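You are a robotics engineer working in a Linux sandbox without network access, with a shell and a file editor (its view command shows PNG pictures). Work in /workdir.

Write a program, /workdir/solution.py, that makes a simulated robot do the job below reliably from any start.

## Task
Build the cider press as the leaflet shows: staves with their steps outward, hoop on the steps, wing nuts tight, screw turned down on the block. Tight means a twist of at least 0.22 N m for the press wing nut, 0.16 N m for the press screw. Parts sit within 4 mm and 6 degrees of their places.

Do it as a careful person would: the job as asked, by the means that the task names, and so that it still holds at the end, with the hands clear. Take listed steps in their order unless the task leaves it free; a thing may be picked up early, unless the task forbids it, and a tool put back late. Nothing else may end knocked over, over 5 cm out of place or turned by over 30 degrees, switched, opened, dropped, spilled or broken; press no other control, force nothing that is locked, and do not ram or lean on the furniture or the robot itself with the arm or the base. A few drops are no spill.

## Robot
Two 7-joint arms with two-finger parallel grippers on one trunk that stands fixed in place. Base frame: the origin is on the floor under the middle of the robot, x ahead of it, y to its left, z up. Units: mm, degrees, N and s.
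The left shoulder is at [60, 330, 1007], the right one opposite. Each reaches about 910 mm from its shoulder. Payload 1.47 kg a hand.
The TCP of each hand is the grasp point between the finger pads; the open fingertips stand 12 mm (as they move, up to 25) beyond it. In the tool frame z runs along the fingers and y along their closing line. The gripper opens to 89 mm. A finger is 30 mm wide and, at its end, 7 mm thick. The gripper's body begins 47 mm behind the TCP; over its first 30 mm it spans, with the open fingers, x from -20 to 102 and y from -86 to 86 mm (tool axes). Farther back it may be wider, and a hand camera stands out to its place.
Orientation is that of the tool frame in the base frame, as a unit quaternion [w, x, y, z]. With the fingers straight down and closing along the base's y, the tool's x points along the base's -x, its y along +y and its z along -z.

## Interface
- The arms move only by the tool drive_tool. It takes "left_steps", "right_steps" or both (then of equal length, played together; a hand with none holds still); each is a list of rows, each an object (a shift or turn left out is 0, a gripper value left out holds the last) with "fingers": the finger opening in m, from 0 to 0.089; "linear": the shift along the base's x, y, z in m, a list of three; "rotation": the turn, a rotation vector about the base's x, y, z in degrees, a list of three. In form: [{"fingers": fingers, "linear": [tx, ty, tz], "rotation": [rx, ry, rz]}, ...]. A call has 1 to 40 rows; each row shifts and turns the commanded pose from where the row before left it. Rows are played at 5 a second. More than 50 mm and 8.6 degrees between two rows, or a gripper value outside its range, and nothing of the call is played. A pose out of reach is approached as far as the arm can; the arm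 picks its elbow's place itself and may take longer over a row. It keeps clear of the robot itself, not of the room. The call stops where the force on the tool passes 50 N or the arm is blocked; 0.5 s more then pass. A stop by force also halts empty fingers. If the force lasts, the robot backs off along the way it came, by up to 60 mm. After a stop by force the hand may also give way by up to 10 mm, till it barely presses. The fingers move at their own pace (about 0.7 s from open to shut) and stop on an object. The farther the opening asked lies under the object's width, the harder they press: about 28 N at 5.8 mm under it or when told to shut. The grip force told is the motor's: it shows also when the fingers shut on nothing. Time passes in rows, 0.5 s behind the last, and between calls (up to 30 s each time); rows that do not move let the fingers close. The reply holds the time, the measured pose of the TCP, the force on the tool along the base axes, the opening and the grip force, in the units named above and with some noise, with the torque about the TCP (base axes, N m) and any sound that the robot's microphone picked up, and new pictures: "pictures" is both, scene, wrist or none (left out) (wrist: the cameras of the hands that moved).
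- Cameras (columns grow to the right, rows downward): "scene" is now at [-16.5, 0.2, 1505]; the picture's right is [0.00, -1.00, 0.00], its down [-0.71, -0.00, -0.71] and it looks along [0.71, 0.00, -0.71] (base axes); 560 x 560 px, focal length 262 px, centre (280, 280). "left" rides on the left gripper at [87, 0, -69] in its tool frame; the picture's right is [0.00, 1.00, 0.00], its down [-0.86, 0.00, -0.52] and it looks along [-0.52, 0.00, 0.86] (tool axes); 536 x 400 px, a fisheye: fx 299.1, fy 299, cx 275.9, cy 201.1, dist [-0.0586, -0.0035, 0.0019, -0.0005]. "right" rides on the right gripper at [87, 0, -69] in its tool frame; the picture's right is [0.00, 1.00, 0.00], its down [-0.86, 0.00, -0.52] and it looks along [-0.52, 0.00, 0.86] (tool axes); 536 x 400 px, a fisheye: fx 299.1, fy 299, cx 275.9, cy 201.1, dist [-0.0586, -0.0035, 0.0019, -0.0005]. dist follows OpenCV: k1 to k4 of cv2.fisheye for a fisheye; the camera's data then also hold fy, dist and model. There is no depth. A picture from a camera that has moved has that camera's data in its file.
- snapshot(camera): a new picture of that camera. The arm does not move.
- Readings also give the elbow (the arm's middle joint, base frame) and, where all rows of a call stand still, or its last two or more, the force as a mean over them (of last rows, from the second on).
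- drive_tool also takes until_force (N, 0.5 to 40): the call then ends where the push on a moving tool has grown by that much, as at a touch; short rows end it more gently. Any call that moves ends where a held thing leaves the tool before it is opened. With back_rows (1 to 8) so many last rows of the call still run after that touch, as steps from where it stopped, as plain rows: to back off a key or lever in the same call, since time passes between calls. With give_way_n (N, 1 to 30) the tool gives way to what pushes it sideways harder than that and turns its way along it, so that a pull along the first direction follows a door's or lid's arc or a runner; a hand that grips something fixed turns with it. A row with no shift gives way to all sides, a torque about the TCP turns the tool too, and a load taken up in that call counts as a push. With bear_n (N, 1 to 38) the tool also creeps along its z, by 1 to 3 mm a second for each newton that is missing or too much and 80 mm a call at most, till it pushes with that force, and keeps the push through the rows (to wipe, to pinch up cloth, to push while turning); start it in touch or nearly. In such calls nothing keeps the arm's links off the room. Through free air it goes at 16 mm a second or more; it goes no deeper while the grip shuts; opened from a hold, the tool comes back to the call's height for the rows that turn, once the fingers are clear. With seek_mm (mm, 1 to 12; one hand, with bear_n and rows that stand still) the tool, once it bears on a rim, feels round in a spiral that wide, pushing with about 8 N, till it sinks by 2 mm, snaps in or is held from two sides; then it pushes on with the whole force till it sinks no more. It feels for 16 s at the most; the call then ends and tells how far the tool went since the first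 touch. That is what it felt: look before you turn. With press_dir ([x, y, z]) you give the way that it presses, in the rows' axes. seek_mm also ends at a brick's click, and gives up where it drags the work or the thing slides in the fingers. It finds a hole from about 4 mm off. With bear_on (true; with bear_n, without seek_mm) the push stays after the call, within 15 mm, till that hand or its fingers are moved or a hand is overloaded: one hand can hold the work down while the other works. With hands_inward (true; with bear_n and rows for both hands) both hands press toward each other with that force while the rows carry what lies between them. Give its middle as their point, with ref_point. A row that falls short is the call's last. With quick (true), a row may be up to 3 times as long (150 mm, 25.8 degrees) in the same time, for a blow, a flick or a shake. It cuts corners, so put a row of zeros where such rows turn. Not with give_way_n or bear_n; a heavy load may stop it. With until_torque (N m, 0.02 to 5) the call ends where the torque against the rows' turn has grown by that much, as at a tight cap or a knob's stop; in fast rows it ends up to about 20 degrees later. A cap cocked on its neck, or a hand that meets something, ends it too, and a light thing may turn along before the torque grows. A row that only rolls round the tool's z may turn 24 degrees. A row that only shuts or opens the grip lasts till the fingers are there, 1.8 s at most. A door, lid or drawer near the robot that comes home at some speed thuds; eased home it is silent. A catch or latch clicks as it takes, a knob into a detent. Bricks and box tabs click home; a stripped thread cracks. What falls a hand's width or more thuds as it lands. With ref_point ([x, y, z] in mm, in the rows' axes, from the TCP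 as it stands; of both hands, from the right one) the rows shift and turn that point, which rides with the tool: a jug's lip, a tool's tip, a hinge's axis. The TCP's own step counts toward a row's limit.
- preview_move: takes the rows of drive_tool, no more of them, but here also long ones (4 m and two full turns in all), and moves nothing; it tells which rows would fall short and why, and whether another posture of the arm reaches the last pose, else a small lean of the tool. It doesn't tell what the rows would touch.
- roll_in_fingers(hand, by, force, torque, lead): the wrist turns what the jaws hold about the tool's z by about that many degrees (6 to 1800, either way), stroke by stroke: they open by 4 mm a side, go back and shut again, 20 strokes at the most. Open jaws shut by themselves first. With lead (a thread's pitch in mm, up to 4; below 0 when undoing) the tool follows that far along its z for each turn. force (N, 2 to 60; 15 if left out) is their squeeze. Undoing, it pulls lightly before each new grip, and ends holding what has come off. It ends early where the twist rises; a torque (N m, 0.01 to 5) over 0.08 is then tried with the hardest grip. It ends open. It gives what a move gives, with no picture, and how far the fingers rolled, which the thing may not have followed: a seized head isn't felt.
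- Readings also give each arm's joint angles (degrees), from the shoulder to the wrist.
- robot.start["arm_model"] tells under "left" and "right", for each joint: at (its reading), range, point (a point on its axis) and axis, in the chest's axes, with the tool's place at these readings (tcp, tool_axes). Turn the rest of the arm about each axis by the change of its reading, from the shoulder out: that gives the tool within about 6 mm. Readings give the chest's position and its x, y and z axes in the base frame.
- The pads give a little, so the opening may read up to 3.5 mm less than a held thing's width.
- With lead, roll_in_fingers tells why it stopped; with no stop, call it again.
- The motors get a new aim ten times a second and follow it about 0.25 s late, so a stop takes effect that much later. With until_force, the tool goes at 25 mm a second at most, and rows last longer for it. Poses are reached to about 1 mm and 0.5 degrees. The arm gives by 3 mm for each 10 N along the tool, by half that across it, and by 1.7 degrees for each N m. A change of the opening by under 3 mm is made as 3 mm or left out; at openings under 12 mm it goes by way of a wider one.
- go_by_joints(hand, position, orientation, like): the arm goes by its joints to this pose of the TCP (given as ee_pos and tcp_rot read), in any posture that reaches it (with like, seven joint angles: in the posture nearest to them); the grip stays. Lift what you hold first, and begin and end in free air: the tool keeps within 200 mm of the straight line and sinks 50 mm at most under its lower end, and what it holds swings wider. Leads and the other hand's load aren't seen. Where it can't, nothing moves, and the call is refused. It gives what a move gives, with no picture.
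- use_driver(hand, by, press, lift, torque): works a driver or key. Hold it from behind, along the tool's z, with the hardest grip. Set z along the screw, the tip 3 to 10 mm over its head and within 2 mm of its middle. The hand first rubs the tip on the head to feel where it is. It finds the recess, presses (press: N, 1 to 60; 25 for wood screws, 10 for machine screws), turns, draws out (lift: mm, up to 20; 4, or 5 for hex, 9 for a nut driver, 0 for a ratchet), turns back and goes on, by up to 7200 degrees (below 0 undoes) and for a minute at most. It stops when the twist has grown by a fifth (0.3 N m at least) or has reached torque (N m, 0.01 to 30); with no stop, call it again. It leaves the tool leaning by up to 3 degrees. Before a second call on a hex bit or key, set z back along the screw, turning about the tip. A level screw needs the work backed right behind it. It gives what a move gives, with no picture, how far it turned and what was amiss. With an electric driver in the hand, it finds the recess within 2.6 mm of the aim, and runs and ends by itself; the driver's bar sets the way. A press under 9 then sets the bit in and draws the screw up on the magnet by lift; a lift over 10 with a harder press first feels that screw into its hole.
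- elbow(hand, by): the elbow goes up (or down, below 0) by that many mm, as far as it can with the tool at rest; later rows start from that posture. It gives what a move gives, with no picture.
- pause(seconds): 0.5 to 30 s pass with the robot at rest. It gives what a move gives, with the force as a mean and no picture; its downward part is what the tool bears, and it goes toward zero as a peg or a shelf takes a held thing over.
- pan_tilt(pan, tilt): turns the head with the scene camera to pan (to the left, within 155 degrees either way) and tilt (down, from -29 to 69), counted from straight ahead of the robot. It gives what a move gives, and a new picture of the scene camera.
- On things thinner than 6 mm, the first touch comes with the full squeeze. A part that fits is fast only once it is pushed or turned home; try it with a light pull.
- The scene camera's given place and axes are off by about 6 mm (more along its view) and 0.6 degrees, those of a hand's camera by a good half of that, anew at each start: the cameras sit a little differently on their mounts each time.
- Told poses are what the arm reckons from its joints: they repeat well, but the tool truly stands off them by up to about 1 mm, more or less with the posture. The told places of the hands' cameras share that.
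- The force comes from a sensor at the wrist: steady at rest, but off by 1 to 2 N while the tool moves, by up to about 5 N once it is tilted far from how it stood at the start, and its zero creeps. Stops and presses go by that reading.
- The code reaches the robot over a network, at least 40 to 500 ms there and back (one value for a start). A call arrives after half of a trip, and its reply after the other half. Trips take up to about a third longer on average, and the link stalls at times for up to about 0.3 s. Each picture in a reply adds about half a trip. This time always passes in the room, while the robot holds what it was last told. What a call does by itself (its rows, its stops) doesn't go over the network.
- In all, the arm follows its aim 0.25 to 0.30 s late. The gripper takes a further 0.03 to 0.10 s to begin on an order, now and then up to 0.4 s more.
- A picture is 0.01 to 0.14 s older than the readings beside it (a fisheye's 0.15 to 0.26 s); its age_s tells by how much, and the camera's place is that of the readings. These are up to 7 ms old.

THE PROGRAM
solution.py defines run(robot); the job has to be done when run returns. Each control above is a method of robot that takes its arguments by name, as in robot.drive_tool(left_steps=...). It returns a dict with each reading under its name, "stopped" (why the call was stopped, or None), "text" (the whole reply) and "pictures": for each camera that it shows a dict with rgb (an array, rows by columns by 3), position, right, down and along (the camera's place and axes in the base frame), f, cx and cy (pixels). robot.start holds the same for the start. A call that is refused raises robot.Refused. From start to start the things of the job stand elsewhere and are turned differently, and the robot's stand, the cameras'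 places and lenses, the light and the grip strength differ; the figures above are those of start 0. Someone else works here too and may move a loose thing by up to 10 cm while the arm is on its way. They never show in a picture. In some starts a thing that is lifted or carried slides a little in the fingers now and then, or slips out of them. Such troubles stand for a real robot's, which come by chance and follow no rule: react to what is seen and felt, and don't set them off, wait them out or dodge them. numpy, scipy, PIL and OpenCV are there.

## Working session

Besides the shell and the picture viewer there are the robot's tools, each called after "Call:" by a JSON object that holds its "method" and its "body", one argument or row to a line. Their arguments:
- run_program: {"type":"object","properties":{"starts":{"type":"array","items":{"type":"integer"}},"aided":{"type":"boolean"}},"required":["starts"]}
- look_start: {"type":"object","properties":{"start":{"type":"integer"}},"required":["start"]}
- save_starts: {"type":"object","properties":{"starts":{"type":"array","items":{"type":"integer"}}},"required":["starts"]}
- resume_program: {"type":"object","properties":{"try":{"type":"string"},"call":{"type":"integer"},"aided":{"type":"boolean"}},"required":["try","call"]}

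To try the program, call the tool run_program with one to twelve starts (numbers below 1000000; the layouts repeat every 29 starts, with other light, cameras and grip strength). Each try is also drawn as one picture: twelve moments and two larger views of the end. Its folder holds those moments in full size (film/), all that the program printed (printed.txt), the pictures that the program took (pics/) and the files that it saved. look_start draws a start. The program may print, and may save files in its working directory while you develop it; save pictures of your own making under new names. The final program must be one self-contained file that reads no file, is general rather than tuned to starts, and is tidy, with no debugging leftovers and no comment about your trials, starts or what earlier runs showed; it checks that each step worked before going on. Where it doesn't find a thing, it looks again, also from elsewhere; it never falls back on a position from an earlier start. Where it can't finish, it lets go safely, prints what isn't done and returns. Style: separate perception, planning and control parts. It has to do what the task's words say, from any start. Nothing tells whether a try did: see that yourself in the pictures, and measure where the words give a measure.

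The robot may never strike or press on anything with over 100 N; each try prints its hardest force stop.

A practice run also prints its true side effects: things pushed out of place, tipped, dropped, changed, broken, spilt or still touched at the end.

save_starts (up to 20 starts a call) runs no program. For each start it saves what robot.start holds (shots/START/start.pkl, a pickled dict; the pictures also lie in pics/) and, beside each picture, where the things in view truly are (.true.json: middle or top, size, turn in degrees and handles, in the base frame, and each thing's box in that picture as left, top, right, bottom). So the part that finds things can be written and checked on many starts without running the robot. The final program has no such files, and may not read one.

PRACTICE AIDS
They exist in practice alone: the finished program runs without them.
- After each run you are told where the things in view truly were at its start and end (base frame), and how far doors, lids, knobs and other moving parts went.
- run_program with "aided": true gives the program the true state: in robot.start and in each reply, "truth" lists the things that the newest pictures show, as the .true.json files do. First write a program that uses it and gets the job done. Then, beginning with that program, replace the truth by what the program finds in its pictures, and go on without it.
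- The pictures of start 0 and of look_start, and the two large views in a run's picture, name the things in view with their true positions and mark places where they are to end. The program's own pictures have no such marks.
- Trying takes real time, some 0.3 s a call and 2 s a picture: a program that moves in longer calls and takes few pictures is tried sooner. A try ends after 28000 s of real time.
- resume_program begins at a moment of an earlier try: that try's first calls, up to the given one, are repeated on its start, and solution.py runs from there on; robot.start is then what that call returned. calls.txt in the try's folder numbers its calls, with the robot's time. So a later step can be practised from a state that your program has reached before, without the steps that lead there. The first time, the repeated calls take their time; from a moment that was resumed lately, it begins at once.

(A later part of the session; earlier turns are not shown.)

```bash
cd /workdir && cat src/h_control.py src/i_lookout.py src/j_handler.py
```

```text
# ======================================================================================
# Control: the arms
# ======================================================================================

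HOME_JOINTS = [0, -10, 0, 90, 0, 100, 0]
SLIDE = 12.0        # so far a load may have slid down in the fingers unseen


class Dropped(Trouble):
    """The held thing left the fingers."""


class NoWay(Trouble):
    """There is no free way to a pose."""


class Arm:
    def __init__(self, robot, side):
        self.robot, self.side = robot, side
        self.sign = 1 if side == 'left' else -1
        self.home = shift(480, 400 * self.sign, 1100) @ aimed(0, 20)
        self.mount, self.camera_places = Mount(), []
        self.load = self.grip = None        # the thing in the fingers, and how it was taken
        self.held = self.taken = None       # its pose in the tool frame: as last seen, and as last known for sure
        self.note(robot.start)

    def note(self, reply):
        self.reply = reply
        w, x, y, z = self.read('tcp_rot')
        self.pose = shift(*self.read('ee_pos'))
        self.pose[:3, :3] = Rotation.from_quat([x, y, z, w]).as_matrix()
        if self.load:
            self.load.pose = self.pose @ self.held

    def call(self, control, **arguments):
        try:
            return getattr(self.robot, control)(**arguments)
        except self.robot.Refused as refusal:
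            raise Trouble(f'the robot refused {control}: {refusal}') from refusal

    def read(self, name):
        return np.array(self.reply[f'{self.side}_{name}'], float)

    @property
    def opening(self):
        return float(self.read('grip_width'))

    @property
    def state(self):
        return state_of(self.side, self.pose, self.sign * self.read('joint angles')[6])

    @property
    def is_home(self):
        return np.linalg.norm(self.pose[:3, 3] - self.home[:3, 3]) < 10

    def body(self):
        """The hand with its load and the room for that to slide, in the tool frame."""
        hand = whole_hand(round(self.opening))
        if not self.load:
            return hand
        slid = moved(self.held, -SLIDE * self.pose[2, :3])
        return Shape(*hand.pieces, *self.load.shape.placed(self.held), *self.load.shape.placed(slid))

    def rows(self, poses):
        poses = [self.pose, *poses]
        return [{'linear': ((b[:3, 3] - a[:3, 3]) / 1000).tolist(), 'rotation': turn_between(a, b).tolist()}
                for a, b in zip(poses, poses[1:])]

    def play(self, rows, look=False, **options):
        """Plays rows, and tells whether they ran to their end."""
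        for k in range(0, len(rows), 40):
            wish = {'pictures': 'wrist'} if look and k + 40 >= len(rows) else {}
            self.note(self.call('drive_tool', **{f'{self.side}_steps': rows[k:k + 40]}, **wish, **options))
            if self.load and ('left the tool' in (self.reply['stopped'] or '') or self.opening < min(self.grip.width / 3, 2)):
                raise Dropped(f'the {KINDS[self.load.shape].name} slipped out of the fingers')
            if self.reply['stopped']:
                return False
        return True

    def reaches(self, poses):
        try:
            return 'every row is in reach' in self.call('preview_move', **{f'{self.side}_steps': self.rows(poses)})
        except Trouble:
            return False

    def follow(self, poses):
        """Moves through free air."""
        if not self.play(self.rows(poses)):
            raise Trouble(f'the {self.side} arm was held up on its way')
        if np.linalg.norm(self.pose[:3, 3] - poses[-1][:3, 3]) > 6 or np.linalg.norm(turn_between(self.pose, poses[-1])) > 3:
            raise Trouble(f'the {self.side} arm fell short')

    def line(self, goal, step):
        count = int(max(np.linalg.norm(goal[:3, 3] - self.pose[:3, 3]) / step,
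                        np.linalg.norm(turn_between(self.pose, goal)) / min(step / 2, 8))) + 1
        return [blend(self.pose, goal, (k + 1) / count) for k in range(count)]

    def slide(self, goal, step=12.0):
        """A short, straight move."""
        self.follow(self.line(goal, step))

    def feel(self, goal, force=5.0, step=4.0):
        """A slow, straight move that ends at a touch; tells whether the way was free."""
        return self.play(self.rows(self.line(goal, step)), until_force=force)

    def raised(self, most):
        """The pose drawn up by so much, or by less where the arm cannot stretch that far."""
        poses = [withdrawn(self.pose, rise) if not self.load else moved(self.pose, rise * UP) for rise in np.linspace(most, most / 2, 4)]
        return next((pose for pose in poses if stretch(self.side, pose) < FULL_STRETCH), poses[-1])

    def set_fingers(self, opening):
        self.play([{'fingers': min(opening, FULL_OPENING) / 1000}])

    def rest(self):
        """Stands still for a moment, which gives steady readings of force and torque."""
        self.play([{}] * 2)

    def go_home(self):
        """Takes up the home pose by the joints, which also gives the elbow its best place."""
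        x, y, z, w = Rotation.from_matrix(self.home[:3, :3]).as_quat().tolist()
        self.note(self.call('go_by_joints', hand=self.side, position=self.home[:3, 3].tolist(),
                            orientation=[w, x, y, z], like=HOME_JOINTS))

    def look(self):
        """A picture by the hand's camera, taken at rest."""
        self.play([{}] * 2, look=True)
        picture = Picture(self.reply['pictures'][self.side], self.mount, self.opening)
        if self.mount.table is None:
            self.camera_places.append(inverse(self.pose) @ picture.told)
            places = np.array(self.camera_places)
            self.mount.told = shift(*places[:, :3, 3].mean(0))
            self.mount.told[:3, :3] = Rotation.from_matrix(places[:, :3, :3]).mean().as_matrix()
        self.pose = picture.tool
        return picture


class Rig:
    """Both arms and the bench that they share; one arm waits at home while the other works."""

    def __init__(self, robot):
        self.arms = {side: Arm(robot, side) for side in SHOULDERS}
        self.bench = None
        self.dice = np.random.default_rng(0)

    def route(self, arm, goal):
        """Takes a hand and its load to a pose by a free way; a load keeps back from the table's edge."""
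        for least_x in (WELL_IN if arm.load else 520, 560 if arm.load else 450, 480 if arm.load else 400):
            router = Router(self.bench, arm.side, arm.body(), [arm.load], arm.state, state_of(arm.side, goal), least_x)
            way = router.way(self.dice)
            if way and arm.reaches(waypoints(way)):
                return arm.follow(router.poses(way))
        raise NoWay(f'the {arm.side} arm has no free way')

    def go(self, arm, goal, opening=None):
        self.park(but=arm)
        if opening is not None and abs(opening - arm.opening) > 2:
            arm.set_fingers(opening)
        self.route(arm, goal)

    def park(self, but=None):
        for arm in self.arms.values():
            if arm is not but and not arm.is_home:
                self.route(arm, arm.home)
                arm.go_home()


# ======================================================================================
# Control: looking round
# ======================================================================================

TABLE_HEIGHT = 740.0        # roughly; the pictures give it exactly
SUPPLIES = [LEAFLET, FULL_RACK, FULL_RACK, HOOP, BLOCK, BEAM, COLLAR, COLLAR, NUT, NUT, FULL_STAND]

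# Views of the left hand as (point, distance, direction, tilt); those of the right are their mirror images.
TABLE_VIEWS = [((640, 400, 0), 390, 10, 31), ((850, 330, 0), 390, 0, 42), ((590, 60, 0), 390, -30, 31)]
PRESS_VIEWS = [((0, -10, TRAY), 345, 15, 60), ((0, -10, TRAY), 340, -25, 45), ((0, -10, TRAY), 350, -60, 55)]


class Lookout:
    """Moves the hands' cameras about and keeps the bench up to date."""

    def __init__(self, rig):
        self.rig = rig

    def poses(self, arm, views, origin, scatter):
        """The tool's poses for a list of views; with a scatter they differ from time to time."""
        for point, distance, direction, tilt in views:
            x, y, turn = self.rig.dice.uniform(-1, 1, 3) * scatter
            yield view_of(origin + np.multiply(point, (1, arm.sign, 1)) + (x, y, 0), distance, arm.sign * direction + turn / 2, tilt)

    def sweep(self, views, origin, scatter):
        """Pictures from both hands, which stay high over a table of which nothing is known yet."""
        pictures = []
        for arm in self.rig.arms.values():
            for pose in self.poses(arm, views, origin, scatter):
                arm.slide(pose, 45)
                pictures.append(arm.look())
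            arm.slide(arm.home, 45)
        return pictures

    def survey(self, scatter):
        """Finds the press, calibrates the hands' cameras on it and finds the parts."""
        for arm in self.rig.arms.values():
            arm.go_home()
            arm.set_fingers(FULL_OPENING)
        pictures = self.sweep(TABLE_VIEWS, TABLE_HEIGHT * UP, scatter)
        learn_table_colour(pictures, TABLE_HEIGHT)
        press = find_press(pictures, TABLE_HEIGHT)
        if press is None:
            raise Trouble('the press was not found')
        pictures += self.sweep(PRESS_VIEWS, press[:3, 3], scatter)
        press = calibrate(pictures, press)
        if press is None:
            raise Trouble('the cameras could not be calibrated')
        bench = self.rig.bench = Bench(press, SUPPLIES)
        bench.take_stock(pictures, bench.lost)
        bench.palettes = learn_palettes(bench.charts(pictures))

    def visit(self, views):
        """Pictures from those of the (side, pose) views that can be reached."""
        pictures = []
        for side, pose in sorted(views, key=lambda view: self.rig.arms[view[0]].is_home):
            arm = self.rig.arms[side]
            if self.rig.bench.room(whole_hand(round(FULL_OPENING)), pose) > 15 and strain(side, pose) < np.inf:
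                with contextlib.suppress(NoWay):
                    self.rig.go(arm, pose, FULL_OPENING)
                    pictures.append(arm.look())
        if not pictures:
            raise Trouble('no view could be reached')
        return pictures

    def look_round(self, scatter):
        bench = self.rig.bench
        return self.visit([(side, pose) for side, arm in self.rig.arms.items()
                           for views, origin in ((TABLE_VIEWS, bench.height * UP), (PRESS_VIEWS, bench.press.pose[:3, 3]))
                           for pose in self.poses(arm, views, origin, scatter)])

    def seek(self, group, pictures):
        """Has a close look at the places where a lost part may lie, till it is found."""
        bench, shape = self.rig.bench, group[0].shape
        for hunch in bench.hunches(pictures, shape)[:3]:
            views = close_views(bench, carry(hunch, shape.middle), 170 + shape.size)
            seen = views and bench.pin_down(self.visit(views), shape, hunch)
            if seen:
                return bench.restore(group, seen.pose)

    def review(self, scatter):
        """Looks the whole table over, follows what has moved and searches for what is lost."""
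        bench, pictures = self.rig.bench, self.look_round(scatter)
        for thing in [thing for thing in bench.things[1:] if thing.shape not in KINDS]:
            bench.check(pictures, bench.group(thing))
        bench.take_stock(pictures, [group for group in bench.lost if group[0].shape not in KINDS])
        for thing in [thing for thing in bench.things if thing.shape in KINDS]:
            bench.check(pictures, [thing])
        for group in [group for group in bench.lost if group[0].shape in KINDS]:
            self.seek(group, pictures)


# ======================================================================================
# Control: taking parts and setting them down
# ======================================================================================

# Spreads of a held part's pose along the tool's axes: as it was taken, after a slide, and after a swing.
IN_HAND, SLID, SWUNG = (1.2, 0.4, 1.2, 0.4, 1, 0.4), (2.5, 0.5, 2.5, 0.7, 2.5, 0.7), (4, 1, 4, 2, 9, 2)


def hole_search(pitch, ahead):
    """Sideways offsets at which to try a hole, nearest first; a part is least sure along the fingers' width."""
    spots = [pitch * (i * toward(0) + j * toward(60)) for i in range(-6, 7) for j in range(-6, 7)]
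    return carry(spin(z=ahead), sorted(spots, key=lambda spot: round(np.hypot(spot[0] / 1.3, spot[1]), 2)))


class Handler:
    def __init__(self, rig):
        self.rig, self.bench = rig, rig.bench

    def see(self, picture, group, guess, spreads):
        """A group of things in a picture, sought ever wider round a guess; None if it isn't there."""
        shape, blockers = joined(group), self.bench.blockers(*group)
        sightings = []
        for spread in spreads:
            sightings.append(Sighting([picture], shape, guess, spread, blockers))
            if sightings[-1].support > 0.6 and sightings[-1].quality > SURE:
                break
        seen = max(sightings, key=lambda seen: seen.quality)
        return seen if seen.quality > SURE else None

    def check_load(self, arm, steps):
        """Updates how the load sits in the fingers; gives the picture from where the hand then stands.

        Two pictures, one of the steps apart, tell the load's edges from those behind it. A part
        that is seen end on shows too few edges to tell a slide; that is left to the touch.
        """
        def sight(slide, spread):
            guess = moved(picture.tool @ arm.taken, -slide * UP)
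            return Sighting([picture.steadied(first)], arm.load.shape, guess, spread, self.bench.blockers(arm.load),
                            picture.tool @ shift(z=fingertip(arm.opening) - 8))

        first, body = arm.look(), arm.body()
        arm.slide(max((moved(arm.pose, step) for step in steps),
                      key=lambda pose: self.bench.room(body, pose, [arm.load], 8) - min(9, strain(arm.side, pose))), 6)
        picture = arm.look()
        seen = sight(0, IN_HAND)
        if seen.count > 90 and seen.support < 0.8:
            other = max([sight(slide, SLID) for slide in range(0, 33, 8)] + [sight(slide, SWUNG) for slide in (0, 10)],
                        key=lambda other: other.support)
            if other.support > max(0.68, seen.support + 0.12):
                seen, arm.taken = other, inverse(picture.tool) @ other.pose
        arm.held = inverse(picture.tool) @ seen.pose if seen.support > 0.5 else arm.taken
        arm.load.pose = picture.tool @ arm.held
        return picture

    def offset(self, picture):
        """How far the press seems shifted from this posture of the arm, whose reckoning is not exact."""
        press = self.bench.press
        seen = Sighting([picture], PRESS, press.pose, (0.8, 0.8, 0.4, 0.02, 0.02, 0.02), self.bench.blockers(press))
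        return seen.pose @ inverse(press.pose) if seen.support > 0.3 else np.eye(4)

    def can_make(self, move):
        """Whether the robot agrees that the arm reaches all the stops of a move."""
        arm = self.rig.arms[move.side]
        self.rig.park(but=arm)
        stops = [] if arm.load else [withdrawn(move.thing.pose @ move.grip.pose, rise) for rise in (APPROACH, 0)]
        stops += [moved(move.seat.pose @ move.grip.pose, rise * UP) for rise in (move.seat.entry + HOVER, move.drop)]
        return arm.reaches(waypoints([arm.state] + [state_of(move.side, stop) for stop in stops]))

    def make(self, move):
        try:
            self.take(move)
            self.set_down(move)
        except Trouble:
            move.thing.mishaps[move.side, move.grip] += 1
            raise

    # ---- taking

    def aim_at(self, arm, move):
        """Corrects a thing's pose by a look from just over it."""
        thing, picture, group = move.thing, arm.look(), self.bench.group(move.thing)
        seen = self.see(picture, group, group[0].pose, ((1.5, 1.5, 0.5, 0.1, 0.1, 1), (5, 5, 0.5, 0.1, 0.1, 6)))
        if seen is None or seen.support < 0.4:
            raise Trouble(f'the {move.kind.name} is no longer where it was')
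        relocate(group, seen.pose)
        if thing.holder:
            thing.pose = (self.see(picture, [thing], thing.pose, ((0.4, 0.4, 0.2, 0.15, 0.15, 1),)) or thing).pose

    def take(self, move):
        arm, thing, grip = self.rig.arms[move.side], move.thing, move.grip
        self.rig.go(arm, withdrawn(thing.pose @ grip.pose, APPROACH), grip.opening)
        self.aim_at(arm, move)
        tool = thing.pose @ grip.pose
        arm.slide(withdrawn(tool, APPROACH - 5))
        if not arm.feel(tool) and np.linalg.norm(arm.pose[:3, 3] - tool[:3, 3]) > 2:
            raise Trouble(f'the fingers met something over the {move.kind.name}')
        arm.set_fingers(0)
        if not max(-3.5, 1.5 - grip.width) < arm.opening - grip.width < 2.5:
            arm.set_fingers(grip.opening)
            raise Trouble(f'the fingers missed the {move.kind.name}')
        # The jaws centre and square the part; the rest of the hand's error stays in the grip.
        error = inverse(arm.pose) @ tool
        pitch = turn_between(np.eye(4), error)[1]
        arm.held = arm.taken = shift(error[0, 3], 0, error[2, 3]) @ spin(y=pitch) @ inverse(grip.pose)
        arm.load, arm.grip, thing.holder = thing, grip, None
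        self.lift(arm)

    def lift(self, arm):
        """Draws the load straight up till it is free of what it stood in, and checks how it hangs."""
        thing = arm.load
        rise = next((rise for rise in range(30, 140, 6)
                     if self.bench.room(thing.shape, moved(thing.pose, (rise - SLIDE) * UP), [thing], 9, 4.0) > 8), 30)
        if stretch(arm.side, moved(arm.pose, rise * UP)) > FULL_STRETCH + 4:
            rise = 30
        if not arm.feel(moved(arm.pose, (rise - 10) * UP), 15, 5):
            raise Trouble(f'the {KINDS[thing.shape].name} is stuck')
        self.check_load(arm, [10 * UP])

    # ---- setting down

    def height(self, arm, place):
        """How far the load is over a place."""
        return (arm.pose @ arm.held)[2, 3] - place[2, 3]

    def line_up(self, arm, seat):
        """Brings the load square over a seat, by the camera; gives the seat's pose as seen from there."""
        picture = self.check_load(arm, carry(spin(z=heading(arm.pose)), [[x, y, 2] for x in (-9, 9) for y in (-4, 4)]))
        place = seat.pose
        if seat.holder:
            place = (self.see(picture, [seat.holder], seat.holder.pose, [(1, 1, 0.3, 0.02, 0.02, 0.02)]) or seat.holder).pose
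            place = place @ inverse(seat.holder.pose) @ seat.pose
        elif seat.entry:
            place = self.offset(picture) @ seat.pose
        goal = moved(place, (seat.entry + HOVER - 2) * UP) @ inverse(arm.held)
        arm.slide(level_with(goal, arm.pose) if goal[2, 3] < arm.pose[2, 3] else goal, 6)
        arm.slide(goal, 4)
        return place

    def enter(self, arm, move, place, tries):
        """Feels for the hole round the place where it was seen; tells whether the load went in."""
        entry, rim = move.seat.entry, -np.inf
        bottom = moved(place, (max(entry - 10, move.drop) - 0.5) * UP) @ inverse(arm.held)
        for count, aside in enumerate(hole_search(move.kind.pitch, heading(arm.pose))[:tries]):
            goal = moved(bottom, aside)
            if count:
                over = moved(arm.pose, 4 * UP)
                arm.follow([moved(arm.pose, 2 * UP), over] + [level_with(goal, over)] * 2)
            arm.feel(goal, 3.5, 2)
            if self.height(arm, place) < max(entry - 4.3, rim - min(entry - 2, 14)):
                return True
            rim = max(rim, min(self.height(arm, place), entry + SLIDE))
        return False

    def lower(self, arm, move, place, idle_force):
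        """Lowers the load to where it is let go, giving way to what rubs on it."""
        beyond = 0 if move.drop else 1.5 if move.seat.entry else 8
        for _ in range(5):
            left = self.height(arm, place) - move.drop
            if left < 0.8 or arm.feel(moved(arm.pose, -(left + beyond) * UP), 5 if move.seat.entry else 3.5, 3):
                return
            if self.height(arm, place) - move.drop < 2 or not move.seat.entry:
                return
            arm.rest()
            aside = (arm.read('contact_force') - idle_force) * (1, 1, 0) * 0.15
            arm.slide(moved(arm.pose, np.clip(aside, -1, 1) + 0.8 * UP))

    def let_go(self, arm):
        """Opens the fingers as far as there is room, and draws the hand up."""
        thing, arm.load = arm.load, None
        openings = np.linspace(arm.grip.opening, arm.grip.width + 5, 4)
        arm.set_fingers(next((opening for opening in openings
                              if self.bench.fine_room(whole_hand(round(opening)), arm.pose, [thing]) > 2), openings[-1]))
        arm.slide(arm.raised(APPROACH), 6)

    def set_down(self, move):
        arm, thing, seat = self.rig.arms[move.side], move.thing, move.seat
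        self.rig.go(arm, moved(seat.pose, (seat.entry + HOVER) * UP) @ inverse(arm.held))
        for tries in (9, 40):
            place = self.line_up(arm, seat)
            arm.rest()
            idle_force = arm.read('contact_force')
            if not seat.entry or self.enter(arm, move, place, tries):
                break
            arm.slide(moved(arm.pose, max(6, seat.entry + HOVER - self.height(arm, place)) * UP), 6)
        else:
            raise Trouble(f'the {move.kind.name} does not go in')
        self.lower(arm, move, place, idle_force)
        self.let_go(arm)
        spreads = ((1, 1, 1, 0.7, 0.7, 1), (2, 2, 6, 3, 3, 3)) if seat.entry else ((1.5, 1.5, 0.4, 0.1, 0.1, 2), STANDING)
        picture = arm.look()
        sightings = [self.see(picture, [thing], guess, spreads) for guess in (place, thing.pose)[:1 + bool(move.drop)]]
        seen = max(filter(None, sightings), key=lambda seen: seen.quality, default=None)
        if seen is None:
            raise Trouble(f'the {move.kind.name} is not where it was set down')
        thing.pose, thing.holder = seat.pose @ inverse(place) @ seen.pose, seat.holder

    def put_away(self, arm):
        """Sets the load down on a free spot."""
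        self.lift(arm)
        grip = Grip(inverse(arm.held), arm.grip.width, arm.grip.opening)
        moves = Mover(self.bench, KINDS[arm.load.shape]).put_downs(arm.side, arm.load, grip)
        moves = list(itertools.islice(filter(self.can_make, moves), 2))
        if not moves:
            raise Trouble(f'there is no place to put the {KINDS[arm.load.shape].name} down')
        self.set_down(moves[self.rig.dice.integers(len(moves))])

    def abandon(self, arm):
        """Lowers the load till it rests on whatever is under it, and lets go."""
        arm.feel(moved(arm.pose, (self.bench.height - carry(arm.load.pose, arm.load.shape.skin())[:, 2].min() - 3) * UP))
        self.let_go(arm)
```

```bash
cd /workdir && cat src/k_fork.py src/l_job.py; cat dev/dbg.py; cat build.py; cat dev/g.sh dev/l.sh
```

```text
# ======================================================================================
# Control: turning nuts and the screw home
# ======================================================================================

class Thread:
    """A part that is turned home with the two fingers as a fork round its wings or bar.

    run: how far it goes down from its seat; tight: the twist that the task asks for, N m.
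    The fork's tips stand `level` over the part's underside, `gap` apart, and leave the part's way
    for the stroke back by opening to `wide` and rising by `hop`.
    """

    def __init__(self, pitch, run, tight, level, gap, wide, hop, tilt, ahead):
        self.pitch, self.run, self.tight = pitch, run, tight
        self.level, self.gap, self.wide, self.hop, self.tilt, self.ahead = level, gap, wide, hop, tilt, ahead


THREADS = {NUT: Thread(pitch=1.5, run=9, tight=0.22, level=14, gap=13, wide=46, hop=0, tilt=16, ahead=0),
           SCREW: Thread(pitch=2.5, run=14.5, tight=0.16, level=87, gap=29, wide=89, hop=18, tilt=26, ahead=4)}


class Fork:
    """Turns one part that sits at the start of its thread, half a turn at a stroke."""
    FIRST, LAST = -80.0, 100.0      # the roll of the hand at the ends of a stroke
    CLEAR = 38.0                    # so far up the fork is free of the part

    def __init__(self, rig, thing, place):
        self.rig, self.thing, self.thread = rig, thing, THREADS[thing.shape]
        self.axis, self.end = place[:3, 3] * (1, 1, 0), place[2, 3] - self.thread.run
        self.level = thing.pose[2, 3]
        self.arm = rig.arms['left' if self.axis[1] > rig.bench.press.pose[1, 3] + 50 else 'right']
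        self.direction = bearing(self.arm.side, self.axis)

    def pose(self, roll, rise=0.0):
        thread = self.thread
        point = self.axis + (max(self.level, self.end) + thread.level + rise) * UP + thread.ahead * toward(self.direction)
        return moved(aimed(self.direction, thread.tilt) @ spin(z=roll) @ shift(z=-fingertip(thread.gap)), point)

    @property
    def roll(self):
        return 10 + wrap(heading(inverse(self.pose(10)) @ self.arm.pose))

    def roll_to(self, stop, step, **options):
        """Rolls the hand, and tells whether it got there; a part that runs on ahead of the fork does not stop it."""
        for _ in range(8):
            count = int(abs(stop - self.roll) / step) + 1
            if self.arm.play([{'rotation': (self.arm.pose[:3, 2] * (stop - self.roll) / count).tolist()}] * count, **options):
                return True
            if 'left the tool' not in self.arm.reply['stopped']:
                break
        return False

    def twist(self):
        """The torque on the tool about the thread."""
        self.arm.rest()
        lever = (self.arm.pose[:3, 3] - self.axis) / 1000
        return self.arm.read('wrist_torque')[2] + np.cross(lever, self.arm.read('contact_force'))[2]

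    def sight(self):
        """Looks how far down the part is and how it is turned."""
        picture, thing = self.arm.look(), self.thing
        guesses = [shift(*self.axis[:2], level) @ spin(z=turn) for turn in range(0, 180, 20)
                   for level in np.linspace(self.end, self.end + self.thread.run, 3)]
        seen = max((Sighting([picture], thing.shape, guess, (0.5, 0.5, 1.5, 0.1, 0.1, 6), self.rig.bench.blockers(thing))
                    for guess in guesses), key=lambda seen: seen.quality)
        if seen.quality < SURE:
            raise Trouble(f'the {KINDS[thing.shape].name} is not on its thread')
        self.level = seen.pose[2, 3]
        thing.pose = shift(*self.axis[:2], self.level) @ spin(z=heading(seen.pose))

    def run_down(self):
        """Strokes till the twist rises; gives the twist reading of the idle hand."""
        arm, thread = self.arm, self.thread
        for _ in range(int(2 * thread.run / thread.pitch) + 8):
            start = self.roll
            arm.slide(self.pose(start), 8)
            arm.set_fingers(thread.gap)
            idle = self.twist()
            for _ in range(3):
                if self.roll_to(self.LAST, 15, until_torque=0.15):
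                    break
                if self.twist() - idle > 0.08:
                    return idle
            self.level -= (self.roll - start) / 360 * thread.pitch
            self.release(self.thread.hop)
            self.roll_to(self.FIRST, 23)
        raise Trouble(f'the {KINDS[self.thing.shape].name} does not come tight')

    def release(self, rise):
        self.arm.set_fingers(self.thread.wide)
        if rise:
            self.arm.slide(self.pose(self.roll, rise), 8)

    def tighten(self, idle):
        """Turns on in small steps to about twice the twist asked for; gives the twist that was reached."""
        loaded = self.twist()
        for _ in range(25):
            if loaded - idle > 1.9 * self.thread.tight:
                break
            self.roll_to(self.roll + 2, 3)
            loaded = self.twist()
        self.roll_to(self.roll - 8, 3)
        return loaded - self.twist()

    def screw_home(self):
        """Tells whether the part ended tight and all the way down."""
        self.rig.go(self.arm, self.pose(10, self.CLEAR), self.thread.wide)
        self.sight()
        self.rig.go(self.arm, self.pose(10 + wrap(self.direction - heading(self.thing.pose) - 10, 180), self.CLEAR))
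        twist = self.tighten(self.run_down())
        self.release(self.CLEAR)
        self.sight()
        return twist > 1.3 * self.thread.tight and self.level < self.end + 3.5


# ======================================================================================
# Control: the job
# ======================================================================================

# The leaflet's steps: each part with its seat in the frame of the press.
LEAFLET_STEPS = ([(STAVE, spin(z=angle) @ shift(SLOT_RING, 0, SLOT_FLOOR))
                  for angle in (0, 30, 60, 90, 120, 150, -30, -60, -90, -120, -150, 180)]
                 + [(HOOP, shift(z=SLOT_FLOOR + STEP_HEIGHT)), (BLOCK, shift(z=TRAY)), (BEAM, shift(z=SHOULDER))]
                 + [(COLLAR, shift(0, side * POST_SPAN, 216)) for side in (1, -1)]
                 + [(NUT, shift(0, side * POST_SPAN, 233)) for side in (1, -1)] + [(SCREW, shift(z=184.5))])
MOST_TRIES = 14     # moves and looks round that may go by without a step getting done


class Step:
    def __init__(self, shape, place):
        self.shape, self.place, self.kind = shape, place, KINDS[shape]
        self.seats = [Seat(place @ spin(z=turn), self.kind.entry) for turn in self.kind.turns]
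        self.thing, self.tight = None, False

    @property
    def done(self):
        return self.thing is not None and (self.tight or self.shape not in THREADS)

    def seated(self, pose):
        """The exact pose of a part that is seen in this step's place, or None if it is not there."""
        off = inverse(self.place) @ pose
        turn, sunk = heading(off), 0.0
        if self.shape in THREADS:
            sunk = np.clip(off[2, 3], -THREADS[self.shape].run, 2)
        elif self.shape.period > ROUND:
            turn -= wrap(turn, self.shape.period)
        exact = shift(z=sunk) @ spin(z=turn)
        apart = np.linalg.norm(carry(off, self.shape.middle) - carry(exact, self.shape.middle))
        return self.place @ exact if apart < 3.2 and np.linalg.norm(turn_between(exact, off)) < 5 else None

    def update(self, bench):
        """Notes whether the part has left its place, or one has come to it."""
        if self.thing and not self.thing.fitted:
            self.thing, self.tight = None, False
        for thing in bench.loose(self.shape):
            pose = None if self.thing else self.seated(thing.pose)
            if pose is not None:
                self.thing, thing.pose, thing.fitted = thing, pose, True


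class Job:
    def __init__(self, robot):
        self.rig = Rig(robot)
        self.lookout = Lookout(self.rig)
        self.handler, self.steps = None, []

    def begin(self, scatter):
        self.lookout.survey(scatter)
        self.handler = Handler(self.rig)
        self.steps = [Step(shape, self.rig.bench.press.pose @ place) for shape, place in LEAFLET_STEPS]

    def choose(self, step):
        """The best move toward a step; what has fallen onto the press comes first."""
        bench = self.rig.bench
        tasks = [([thing], step.seats if thing.shape is step.shape else []) for thing in bench.strays()]
        for things, seats in tasks + [(bench.loose(step.shape), step.seats)]:
            for move in Mover(bench, KINDS[things[0].shape]).plans(things, seats) if things else ():
                if self.handler.can_make(move):
                    return move
        raise Trouble(f'no {step.kind.name} can be brought to its place')

    def advance(self, step):
        if step.thing:
            step.tight = Fork(self.rig, step.thing, step.place).screw_home()
            return
        move = self.choose(step)
        self.handler.make(move)
        step.update(self.rig.bench)
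        if move.seat in step.seats and not step.thing:
            move.thing.mishaps[move.side, move.grip] += 1

    def free_hands(self):
        for arm in self.rig.arms.values():
            if arm.load:
                self.handler.put_away(arm)
            elif not arm.is_home and arm.pose[2, 3] < arm.home[2, 3] - 40:
                arm.feel(arm.raised(APPROACH), 15)

    def review(self, scatter):
        self.free_hands()
        self.lookout.review(scatter)
        for step in self.steps:
            step.update(self.rig.bench)

    def note(self, trouble):
        print(f'setback: {trouble}')
        for arm in self.rig.arms.values():
            if arm.load and isinstance(trouble, Dropped):
                self.rig.bench.lose([arm.load])
                arm.load = None

    def work(self):
        """Does the steps in order. After a setback, when the staves stand and at the end it looks everything over."""
        unsure, tries, most_done = False, 0, 0
        while tries < MOST_TRIES:
            left = [step for step in self.steps if not step.done]
            try:
                if not self.steps:
                    self.begin(15 * tries)
                elif unsure:
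                    self.review(15 * min(tries, 4))
                    unsure = False
                elif left:
                    self.advance(left[0])
                    unsure = left[0].done and (len(left) == 1 or left[1].shape is HOOP)
                else:
                    return
            except Trouble as trouble:
                self.note(trouble)
                unsure = bool(self.steps)
            done = sum(step.done for step in self.steps)
            tries, most_done = (0, done) if done > most_done else (tries + 1, most_done)

    def finish(self):
        """Leaves the hands empty and clear, and tells what is not done."""
        for last in (False, False, True) if self.steps else ():
            try:
                for arm in self.rig.arms.values():
                    if arm.load:
                        self.handler.abandon(arm) if last else self.handler.put_away(arm)
                self.rig.park()
            except Trouble as trouble:
                self.note(trouble)
        left = [step.kind.name for step in self.steps if not step.done] if self.steps else ['everything']
        print('not done: ' + ', '.join(left) if left else 'the press is built')


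def run(robot):
    job = Job(robot)
    try:
        job.work()
    finally:
        job.finish()


# ---------------- development wrapper ----------------
import pickle, time, traceback, base64, zlib
np.set_printoptions(suppress=True, precision=1, linewidth=200)
NAMES = {v: k for k, v in list(globals().items()) if isinstance(v, Shape)}
LOG = open('log.txt', 'w'); T0 = time.time(); ST = {'n': 0, 't': 0, 'pic': 0, 'k': 0}
def log(*a): print('%4d %5.0f' % (ST['n'], ST['t']), *a, file=LOG, flush=True)
class Proxy:
    def __init__(s, r): s.r = r; s.start = r.start; s.Refused = r.Refused
    def __getattr__(s, name):
        f = getattr(s.r, name)
        def g(**k):
            ST['n'] += 1; out = f(**k); ST['t'] = out.get('time', ST['t']); ST['truth'] = out.get('truth') or ST.get('truth'); ST.setdefault('alltruth', []).append(out.get('truth')) if out.get('truth') else 0
            extra = [l for l in out['text'].split('\n') if not l.startswith(('left_', 'right_', 'time', 'chest', 'head', 'every row', 'truth', 'left joints', 'right joints'))]
            if name == 'drive_tool' and (extra or 'until_force' in k):
                h = 'left' if 'left_steps' in k else 'right'
                log('    >', h[0], np.array(out[h + '_ee_pos']), 'F', out[h + '_contact_force'], 'M', out[h + '_wrist_torque'], 'w', out[h + '_grip_width'], [e[:12] + e[28:75] if e.startswith('stopped') else e[:120] for e in extra])
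            elif extra: log('    >', name, [e[:200] for e in extra])
            return out
        return g
def six(P, Q): return np.r_[P[:3, 3] - Q[:3, 3], turn_between(Q, P)]
def overlay(picture, shape, pose, blockers, name):
    o = Outline(picture, shape, pose, picture.hand() + blockers); L = inverse(picture.pose) @ pose
    im = cv2.resize(picture.raw[:, :, ::-1], None, fx=2, fy=2, interpolation=cv2.INTER_CUBIC)
    if len(o.points) > 3:
        o.match(L, 2); good = (np.abs(o.misses(L)) < .9) & (o.strength > .3)
        for p, g in zip(o.project(L)[0], good): cv2.circle(im, tuple(int(v) for v in np.rint(((p + .5) * 2 - .5) * 8)), 7, (255, 255, 0) if g else (255, 0, 255), -1, cv2.LINE_AA, 3)
    cv2.imwrite(name + '.jpg', im)
_pi = Picture.__init__
def pi(s, data, *a):
    _pi(s, data, *a); s.raw = np.asarray(data['rgb']); s.data = data; s.n = ST['n']
Picture.__init__ = pi
_sd = Picture.steadied
def sd(s, o):
    p = _sd(s, o); p.other = o.data; return p
Picture.steadied = sd
def truth_of(arm):
    ts = ST.get('truth') or []; ts = ts['things'] if isinstance(ts, dict) else ts; m = arm.load.middle
    t = min(ts, key=lambda t: np.linalg.norm(m - t.get('centre', [0, 0, 0])), default=None)
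    return ('est-true', m - t['centre'], 'tilt %.1f/%s' % (lean(arm.load.pose), t.get('tilt'))) if t and 'centre' in t and np.linalg.norm(m - t['centre']) < 40 else ()
_si = Sighting.__init__
def si(s, pictures, shape, guess, spread, blockers, axes=None):
    _si(s, pictures, shape, guess, spread, blockers, axes); d = six(s.pose, guess); A = np.eye(3) if axes is None else axes[:3, :3]; d = np.r_[d[:3] @ A, d[3:] @ A]
    if ST.get("quiet"): return
    if True: log('   see', NAMES.get(shape, '?'), len(pictures), 'd', d, 's%.2f a%.2f n%d' % (s.support, s.agreement, s.count), *(('at', carry(s.pose, shape.middle), 'lean%.0f' % lean(s.pose)) if len(pictures) > 1 else ()))
    if len(pictures) == 1 and not OPT.get('lean'):
        p = pictures[0]; ST['k'] += 1; name = 'o%04d_%s_%d' % (p.n, NAMES.get(shape, 'x'), ST['k'])
        if shape is PRESS and s.support > .5: return
        overlay(p, shape, s.pose, blockers, name)
        pickle.dump(dict(data=p.data, other=getattr(p, 'other', None), pieces=None if shape in NAMES else [(type(q).__name__, vars(q)) for q in shape.pieces], opening=p.opening, mount=vars(p.mount), shape=NAMES.get(shape), guess=guess, spread=spread, blockers=[(NAMES.get(a), b) for a, b in blockers], axes=axes, pose=s.pose), open(name + '.pkl', 'wb'))
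Sighting.__init__ = si
def wrapm(cls, name, before=None, after=None):
    f = getattr(cls, name)
    def g(s, *a, **k):
        if before: log(name, *before(s, *a))
        try: out = f(s, *a, **k)
        except Trouble as e: log('!!', name, repr(e)); raise
        if after: log(' ' + name, '->', *after(s, out, *a))
        return out
    setattr(cls, name, g)
def desc(m):
    a, z = m.thing.pose @ m.grip.pose, m.seat.pose @ m.grip.pose
    return (m.kind.name, m.side, m.thing.middle, 'lean%.0f' % lean(m.thing.pose), 'to', m.seat.pose[:3, 3], 'e%d h%.0f>%.0f tilt%.0f>%.0f w%d drop%.0f st%.0f/%.0f' % (m.seat.entry, state_of(m.side, a)[3], state_of(m.side, z)[3], np.degrees(np.arcsin(a[2, 0])), np.degrees(np.arcsin(z[2, 0])), m.grip.width, m.drop, stretch(m.side, a), stretch(m.side, moved(z, (m.seat.entry + HOVER) * UP))), 'real %.0f' % (time.time() - T0))
wrapm(Handler, 'take', lambda s, m: desc(m), lambda s, o, m: ('w', s.rig.arms[m.side].opening, 'q', s.rig.arms[m.side].read('joint angles').round()))
wrapm(Handler, 'check_load', None, lambda s, o, arm, *a: ('held', (inverse(arm.grip.pose) - arm.held)[:3, 3], *truth_of(arm)))
wrapm(Handler, 'enter', None, lambda s, o, arm, m, seat, *a: (o, 'h%.1f' % s.height(arm, seat)))
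wrapm(Handler, 'lower', None, lambda s, o, arm, m, seat, *a: ('h%.1f' % s.height(arm, seat),))
wrapm(Handler, 'set_down', None, lambda s, o, m: (six(m.thing.pose, m.seat.pose),))
wrapm(Handler, 'put_away', lambda s, *a: ())
wrapm(Handler, 'can_make', None, lambda s, o, m: (o,) if o else (o, *desc(m)))
wrapm(Fork, 'screw_home', None, lambda s, o, *a: (o,))
wrapm(Fork, 'tighten', None, lambda s, o, *a: ('%.3f' % o,))
_sg = Fork.sight
def sg(s):
    ST['quiet'] = 1
    try: _sg(s)
    finally: ST['quiet'] = 0
    log(' sight level %.1f (end %.1f) heading %.0f' % (s.level, s.end, heading(s.thing.pose)))
Fork.sight = sg
wrapm(Bench, 'lose', lambda s, g: (NAMES[g[0].shape], g[0].middle))
wrapm(Bench, 'restore', lambda s, g, p: (NAMES[g[0].shape], carry(p, g[0].shape.middle), 'lean%.0f' % lean(p)))
def pack(b): return dict(things=[(NAMES[t.shape], t.pose, t.fitted, b.things.index(t.holder) if t.holder else None) for t in b.things], lost=[[(NAMES[t.shape], t.pose) for t in g] for g in b.lost], palettes={NAMES.get(k): np.float16(v * 100) for k, v in b.palettes.items()})
def dump(name, **d): open(name, 'wb').write(zlib.compress(pickle.dumps(d)))
def keep(name):
    f = getattr(Bench, name)
    def g(b, pictures, shape, *a):
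        t = time.time(); ST['k'] += 1; base = 'r%04d_%s_%s_%d' % (ST['n'], name, NAMES[shape], ST['k'])
        dump(base + '.pkl', bench=pack(b), shape=NAMES[shape], args=a, truth=ST.get('alltruth'), pics=[dict(data=p.data, opening=p.opening, mount=vars(p.mount)) for p in pictures])
        out = f(b, pictures, shape, *a); log(' ' + name, NAMES[shape], [carry(p, shape.middle).round() for p in out[:4]] if name == 'hunches' else out and (carry(out.pose, shape.middle), 'lean%.0f q%.2f' % (lean(out.pose), out.quality)), '%.0fs' % (time.time() - t))
        if name == 'pin_down' and out:
            for k, p in enumerate(pictures): overlay(p, shape, out.pose, b.blockers(), base + '_%d' % k)
        return out
    setattr(Bench, name, g)
keep('hunches'); keep('pin_down')
def save(job): dump('state%04d.pkl' % ST['n'], n=ST['n'], bench=pack(job.rig.bench), tight=[s.tight for s in job.steps], mounts={h: vars(a.mount) for h, a in job.rig.arms.items()})
_adv = Job.advance
def adv(s, step):
    k = ST['step'] = OPT.get('only', range(20))[s.steps.index(step)]; save(s); log('== step', k, NAMES[step.shape], 'real %.0f' % (time.time() - T0))
    if k >= OPT.get('last', 99): raise SystemExit
    return _adv(s, step)
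Job.advance = adv
_rev = Job.review
def rev(s, *a):
    if not any(x.load for x in s.rig.arms.values()): save(s)
    log('== review', 'real %.0f' % (time.time() - T0)); ST['alltruth'] = []; _rev(s, *a); log(' reviewed; lost', [NAMES[g[0].shape] for g in s.rig.bench.lost])
Job.review = rev
_note = Job.note
def note(s, t): log('!! TROUBLE', repr(t)); ST.setdefault('notes', []).append('%s:%s' % (ST.get('step'), str(t)[4:34])); _note(s, t)
Job.note = note
_print = print
def print(*a, **k):
    if 'file' in k or not str(a[0]).startswith('setback'): _print(*a, **k)
if 'only' in OPT: LEAFLET_STEPS = [LEAFLET_STEPS[k] for k in OPT['only']]
MOST_TRIES = OPT.get('tries', MOST_TRIES)
_fol = Arm.follow
def fol(s, poses):
    k = OPT.get('drop', {}).get(ST.get('step'))
    if k is not None and s.load and np.linalg.norm(poses[-1][:2, 3] - s.pose[:2, 3]) > 60:
        del OPT['drop'][ST['step']]; rows = s.rows(poses); k = min(k, len(rows) - 4); rows = rows[:k + 3]; rows[k]['fingers'] = (s.grip.width + 9) / 1000
        s.play(rows[-40:]); log('   injected drop'); raise Dropped('the injected drop')
    return _fol(s, poses)
Arm.follow = fol
def unpack(d):
    G = globals(); b = Bench(d['things'][0][1], [])
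    for n, p, f, h in d['things'][1:]: t = Thing(G[n], p); t.fitted = f; b.things.append(t)
    for t, (n, p, f, h) in zip(b.things, d['things']): t.holder = h and b.things[h]
    for g in d['lost']:
        ts = [Thing(G[n], p) for n, p in g]; b.lost.append(ts)
        for t in ts[1:]: t.holder = ts[0]
    b.palettes = {k and G[k]: np.float64(v) / 100 for k, v in d['palettes'].items()}
    return b
_run = run
def run(robot):
    if 'state' in OPT:
        st = pickle.loads(zlib.decompress(base64.b64decode(OPT['state']))); ST['n'] = st['n']
        def survey(lk, scatter):
            lk.rig.bench = unpack(st['bench'])
            for h, a in lk.rig.arms.items(): vars(a.mount).update(st['mounts'][h])
        Lookout.survey = survey; _beg = Job.begin
        def beg(job, *a):
            _beg(job, *a); b = job.rig.bench
            for t in b.things: t.fitted = False
            for s_, t in zip(job.steps, st['tight']): s_.update(b); s_.tight = t
            if b.lost or OPT.get('review'): raise Trouble('the resumed state')
        Job.begin = beg
    try: _run(Proxy(robot))
    except SystemExit: print('stopped')
    except Exception as e: traceback.print_exc(file=LOG); print('step', ST.get('step'), repr(e)[:200])
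    print(ST.get('notes', [])[:12]); log('real %.0f' % (time.time() - T0)); LOG.close()
#!/usr/bin/env python3
"""build.py -> final solution.py;   build.py dbg ["last=5,drop={step:row},only=[steps],state=('run',step)"] -> with the development wrapper"""
import sys,glob,base64,pickle,zlib
s=''.join(open(f).read() for f in sorted(glob.glob('/workdir/src/[a-z]_*.py')))
if len(sys.argv)>1:
    o=eval('dict(%s)'%(sys.argv[2] if len(sys.argv)>2 else ''))
    if 'state' in o:
        raw=open(f'/workdir/runs/{o["state"][0]}/state{o["state"][1]:04d}.pkl','rb').read(); print('resume at call',o['state'][1]); o['state']=base64.b64encode(raw)
    s+=f'\nOPT={o!r}\n'+open('/workdir/dev/dbg.py').read()
else: s=''.join(l for l in s.splitlines(True) if '# DEV' not in l)
open('/workdir/solution.py','w').write(s); compile(s,'solution.py','exec')
#!/bin/bash
# g.sh run pattern : filtered log
grep -E "${2:-==|!!|take |hunches|pin_down|lose|restore|set_down|put_away|reviewed}" /workdir/runs/$1/log.txt | grep -v 'take ->' | sed -e 's/  */ /g' -e 's/\[ /[/g' -e 's/^ //' -e 's/array//g' | cut -c1-${W:-170}
#!/bin/bash
# l.sh run from [to] : log lines by call number
awk -v a=$2 -v b=${3:-99999} '$1>=a && $1<=b' /workdir/runs/$1/log.txt | sed -e 's/ err \[.*//' -e 's/  */ /g' -e 's/\[ /[/g' -e 's/ \[\]$//' -e 's/^ //' | cut -c1-${W:-170}
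```

```bash
cd /workdir && cat dev/pv.py | head -60; cat dev/t17.py; cat dev/sub.py; cat dev/m.py; ls runs/021_start1 | grep -E '^r0' | head -40; du -sh runs; df -h /workdir | tail -1
```

```text
# dev helpers on top of the src modules
import glob,pickle,json,sys,time
for f in sorted(glob.glob('/workdir/src/[a-z]_*.py')): exec(compile(open(f).read(),f,'exec'))
np.set_printoptions(suppress=True,precision=2,linewidth=170)
def toolpose(rd,h):
    q=rd[h+'_tcp_rot']; T=shift(*rd[h+'_ee_pos']); T[:3,:3]=Rotation.from_quat(list(q[1:])+[q[0]]).as_matrix(); return T
def loadpics(run,names):
    mounts={'left':Mount(),'right':Mount()}; out={}; acc={'left':[],'right':[]}
    for n in names:
        d=pickle.load(open(f'/workdir/runs/{run}/{n}.pkl','rb')); rd=d['read']
        h=min(('left','right'),key=lambda h:np.linalg.norm(np.array(rd[h+'_ee_pos'])-d['pic']['position']))
        p=Picture(d['pic'],mounts[h],rd[h+'_grip_width']); p.h=h; p.truth=d.get('truth'); p.raw=d['pic']['rgb']; out[n]=p; acc[h].append(inverse(toolpose(rd,h))@p.told)
    for h in acc:
        if acc[h]:
            m=shift(*np.median([a[:3,3] for a in acc[h]],0)); m[:3,:3]=Rotation.from_matrix([a[:3,:3] for a in acc[h]]).mean().as_matrix(); mounts[h].told=m
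    return out,mounts
def draw(items,scale=4,pad=12,maxs=520):
    "items: list of (outline, local pose) of one picture"
    pic=items[0][0].picture; px=np.vstack([o.project(l)[0] for o,l in items if len(o.points)] or [np.array([[268.,200]])])
    lo=np.maximum(px.min(0)-pad,0).astype(int); hi=np.minimum(px.max(0)+pad,pic.size).astype(int); scale=min(scale,maxs/(hi-lo).max())
    im=np.clip(pic.raw,0,255).astype(np.uint8)[lo[1]:hi[1],lo[0]:hi[0],::-1]; im=cv2.resize(im,None,fx=scale,fy=scale,interpolation=cv2.INTER_CUBIC)
    for o,l in items:
        if not len(o.points): continue
        good=(np.abs(o.misses(l))<.9)&(o.strength>.3)
        for p,g in zip(o.project(l)[0],good): cv2.circle(im,tuple(np.rint(((p-lo+.5)*scale-.5)*8).astype(int)),7,(255,255,0) if g else (255,0,255),-1,cv2.LINE_AA,3)
    return im
def sheet(ims,cols,out='/workdir/v/a.png'):
    rows=[]
    for i in range(0,len(ims),cols):
        r=ims[i:i+cols]; h=max(m.shape[0] for m in r); rows.append(np.hstack([np.pad(m,((0,h-m.shape[0]+2),(0,2),(0,0))) for m in r]))
    w=max(r.shape[1] for r in rows); cv2.imwrite(out,np.vstack([np.pad(r,((0,0),(0,w-r.shape[1]),(0,0))) for r in rows]))
ZSD=30
def six(x): return shift(*x[:3])@spin(*x[3:6])
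def bundle(pics,mounts,P0,verbose=False,fingers=False):
    outs=[];ps=[]
    for p in pics:
        o=Outline(p,PRESS,P0,p.hand()); L=inverse(p.pose)
        if len(o.points)<150: continue
        f=Fit([o],lambda x:[L@nudged(P0,x)],[4,4,3,.4,.4,.4]).search().settle()
        if verbose: print(f.x,f.support,f.count)
        if f.support>.5: outs.append(o);ps.append(p)
    n=len(ps)
    def place(x):
        P=nudged(P0,[x[0],x[1],x[2],0,0,x[3]]); E={'left':six(x[4:10]),'right':six(x[10:16])}
        return [inverse(moved(p.told,x[16+3*k:19+3*k])@E[p.h])@P for k,p in enumerate(ps)]
    f=Fit(outs,place,[30,30,ZSD,10]+[3,3,3,.5,.5,.5]*2+[.1]*(3*n)).settle((0,0,0,2,2))
    x=f.x; mounts['left'].error=six(x[4:10]); mounts['right'].error=six(x[10:16]); P=nudged(P0,[x[0],x[1],x[2],0,0,x[3]])
    return P,f
def dimfit(make,prm,groups,free=(3,3,.01,.01,.01,3),it=5,show=True,reach=(4,3,2.5,2,2,2,2),jit=.4,sd=3.):
    """groups: list of [pose, pictures, blockers]; fits shape numbers prm (dict) and poses"""
    keys=list(prm); v=np.array([prm[k] for k in keys],float); nk=len(keys); mk=lambda v: make(**dict(zip(keys,v)))
    npic=sum(len(g[1]) for g in groups); J=np.zeros((npic,3))
    for r in reach[:it]:
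        S=mk(v); dS=[mk(v+1e-3*u) for u in np.eye(nk)]; A=[];b=[];w=[];items=[];k=0
        for gi,g in enumerate(groups):
            for p in g[1]:
                P=moved(g[0],J[k]); o=Outline(p,S,P,p.hand()+list(g[2]),spacing=2.0137); L=inverse(p.pose)@P
                if len(o.points)>3:
                    o.match(L,r); m=o.misses(L); eye=inverse(L)[:3,3]; step=2.0137*np.linalg.norm(eye-S.middle)/p.focal[0]; M=np.zeros((len(m),nk+6*len(groups)+3*npic)); pts=o.points
                    for j,s in enumerate(dS):
exec(open('/workdir/dev/pv.py').read())
s=int(sys.argv[1]); pics,P=cal(s); pics=list(pics.values()); t=time.time()
b=Bench(P,SUPPLIES); b.take_stock(pics,b.lost); print('stock',time.time()-t,len(b.things),len(b.lost)); t=time.time()
b.palettes=learn_palettes(b.charts(pics)); print('pal',time.time()-t); N={v:k for k,v in list(globals().items()) if isinstance(v,Shape)}
for sh in (STAVE,NUT,SCREW,COLLAR,HOOP,BLOCK,BEAM):
    th=b.loose(sh)[0]; true=th.pose.copy(); b.lose([th]); t=time.time(); H=b.hunches(pics,sh); t1=time.time()
    seen=b.pin_down(pics,sh,H[0]) if H else None
    print(N[sh],'true',th.middle,[carry(h,sh.middle).round() for h in H[:3]],'%.0f %.0f s'%(t1-t,time.time()-t1), seen and (carry(seen.pose,sh.middle)-th.middle,turn_between(true,seen.pose),round(seen.quality,2)))
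    b.restore([th],true)
t=time.time(); print([(v[0],state_of(*v).round()) for v in close_views(b,b.loose(STAVE)[0].middle,230)],time.time()-t)
def sub(p,a,b):
    p='/workdir/'+p; s=open(p).read(); assert s.count(a)==1,(p,a,s.count(a)); open(p,'w').write(s.replace(a,b))
def between(p,a,b,new):
    p='/workdir/'+p; s=open(p).read(); i=s.index(a); j=s.index(b,i) if b else len(s); open(p,'w').write(s[:i]+new+s[j:])
#!/usr/bin/env python3
"m.py run cols scale name... : montage of overlays (prefix match); optional crop=x0,y0,x1,y1 (in original px)"
import sys,glob,cv2,numpy as np
run,cols,scale=sys.argv[1],int(sys.argv[2]),float(sys.argv[3]); crop=None; ims=[]
for n in sys.argv[4:]:
    if n.startswith('crop='): crop=[2*int(v) for v in n[5:].split(',')]; continue
    for f in sorted(glob.glob(f'/workdir/runs/{run}/{n}*.jpg')+glob.glob(f'/workdir/runs/{run}/{n}*.png')):
        im=cv2.imread(f)
        if f.endswith('png'): im=cv2.resize(im,None,fx=2,fy=2,interpolation=cv2.INTER_CUBIC)
        if crop: im=im[crop[1]:crop[3],crop[0]:crop[2]]
        im=cv2.resize(im,None,fx=scale/2,fy=scale/2,interpolation=cv2.INTER_AREA if scale<2 else cv2.INTER_CUBIC)
        cv2.putText(im,f.split('/')[-1][:-4],(3,12),0,.45,(0,255,0),1); ims.append(im)
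rows=[]
for i in range(0,len(ims),cols):
    r=ims[i:i+cols]; h=max(m.shape[0] for m in r); rows.append(np.hstack([np.pad(m,((0,h-m.shape[0]+2),(0,2),(0,0))) for m in r]))
w=max(r.shape[1] for r in rows); cv2.imwrite('/workdir/v/a.png',np.vstack([np.pad(r,((0,0),(0,w-r.shape[1]),(0,0))) for r in rows]))
r0084_hunches_STAVE_4.pkl
r0099_pin_down_STAVE_5.pkl
r0114_pin_down_STAVE_6.pkl
r0129_pin_down_STAVE_7.pkl
r0223_hunches_STAVE_24.pkl
r0241_hunches_STAVE_26.pkl
r0241_pin_down_STAVE_25.pkl
r0241_pin_down_STAVE_25_0.jpg
r0241_pin_down_STAVE_25_1.jpg
r0241_pin_down_STAVE_25_2.jpg
r0241_pin_down_STAVE_25_3.jpg
r0241_pin_down_STAVE_25_4.jpg
r0256_pin_down_STAVE_27.pkl
r0271_pin_down_STAVE_28.pkl
r0286_pin_down_STAVE_29.pkl
r0398_hunches_STAVE_51.pkl
r0416_pin_down_STAVE_52.pkl
r0431_hunches_STAVE_54.pkl
r0431_pin_down_STAVE_53.pkl
r0431_pin_down_STAVE_53_0.jpg
r0431_pin_down_STAVE_53_1.jpg
r0431_pin_down_STAVE_53_2.jpg
r0431_pin_down_STAVE_53_3.jpg
r0431_pin_down_STAVE_53_4.jpg
r0449_pin_down_STAVE_55.pkl
r0464_pin_down_STAVE_56.pkl
r0479_hunches_STAVE_58.pkl
r0479_pin_down_STAVE_57.pkl
r0494_pin_down_STAVE_59.pkl
r0509_pin_down_STAVE_60.pkl
r0524_hunches_NUT_62.pkl
r0524_pin_down_STAVE_61.pkl
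r0542_pin_down_NUT_63.pkl
r0542_pin_down_NUT_63_0.jpg
r0542_pin_down_NUT_63_1.jpg
r0542_pin_down_NUT_63_2.jpg
r0542_pin_down_NUT_63_3.jpg
r0542_pin_down_NUT_63_4.jpg
r0621_hunches_STAVE_74.pkl
r0639_hunches_STAVE_76.pkl
1.8G	runs
/dev/vda        252G  3.2G   78G   4% /
```

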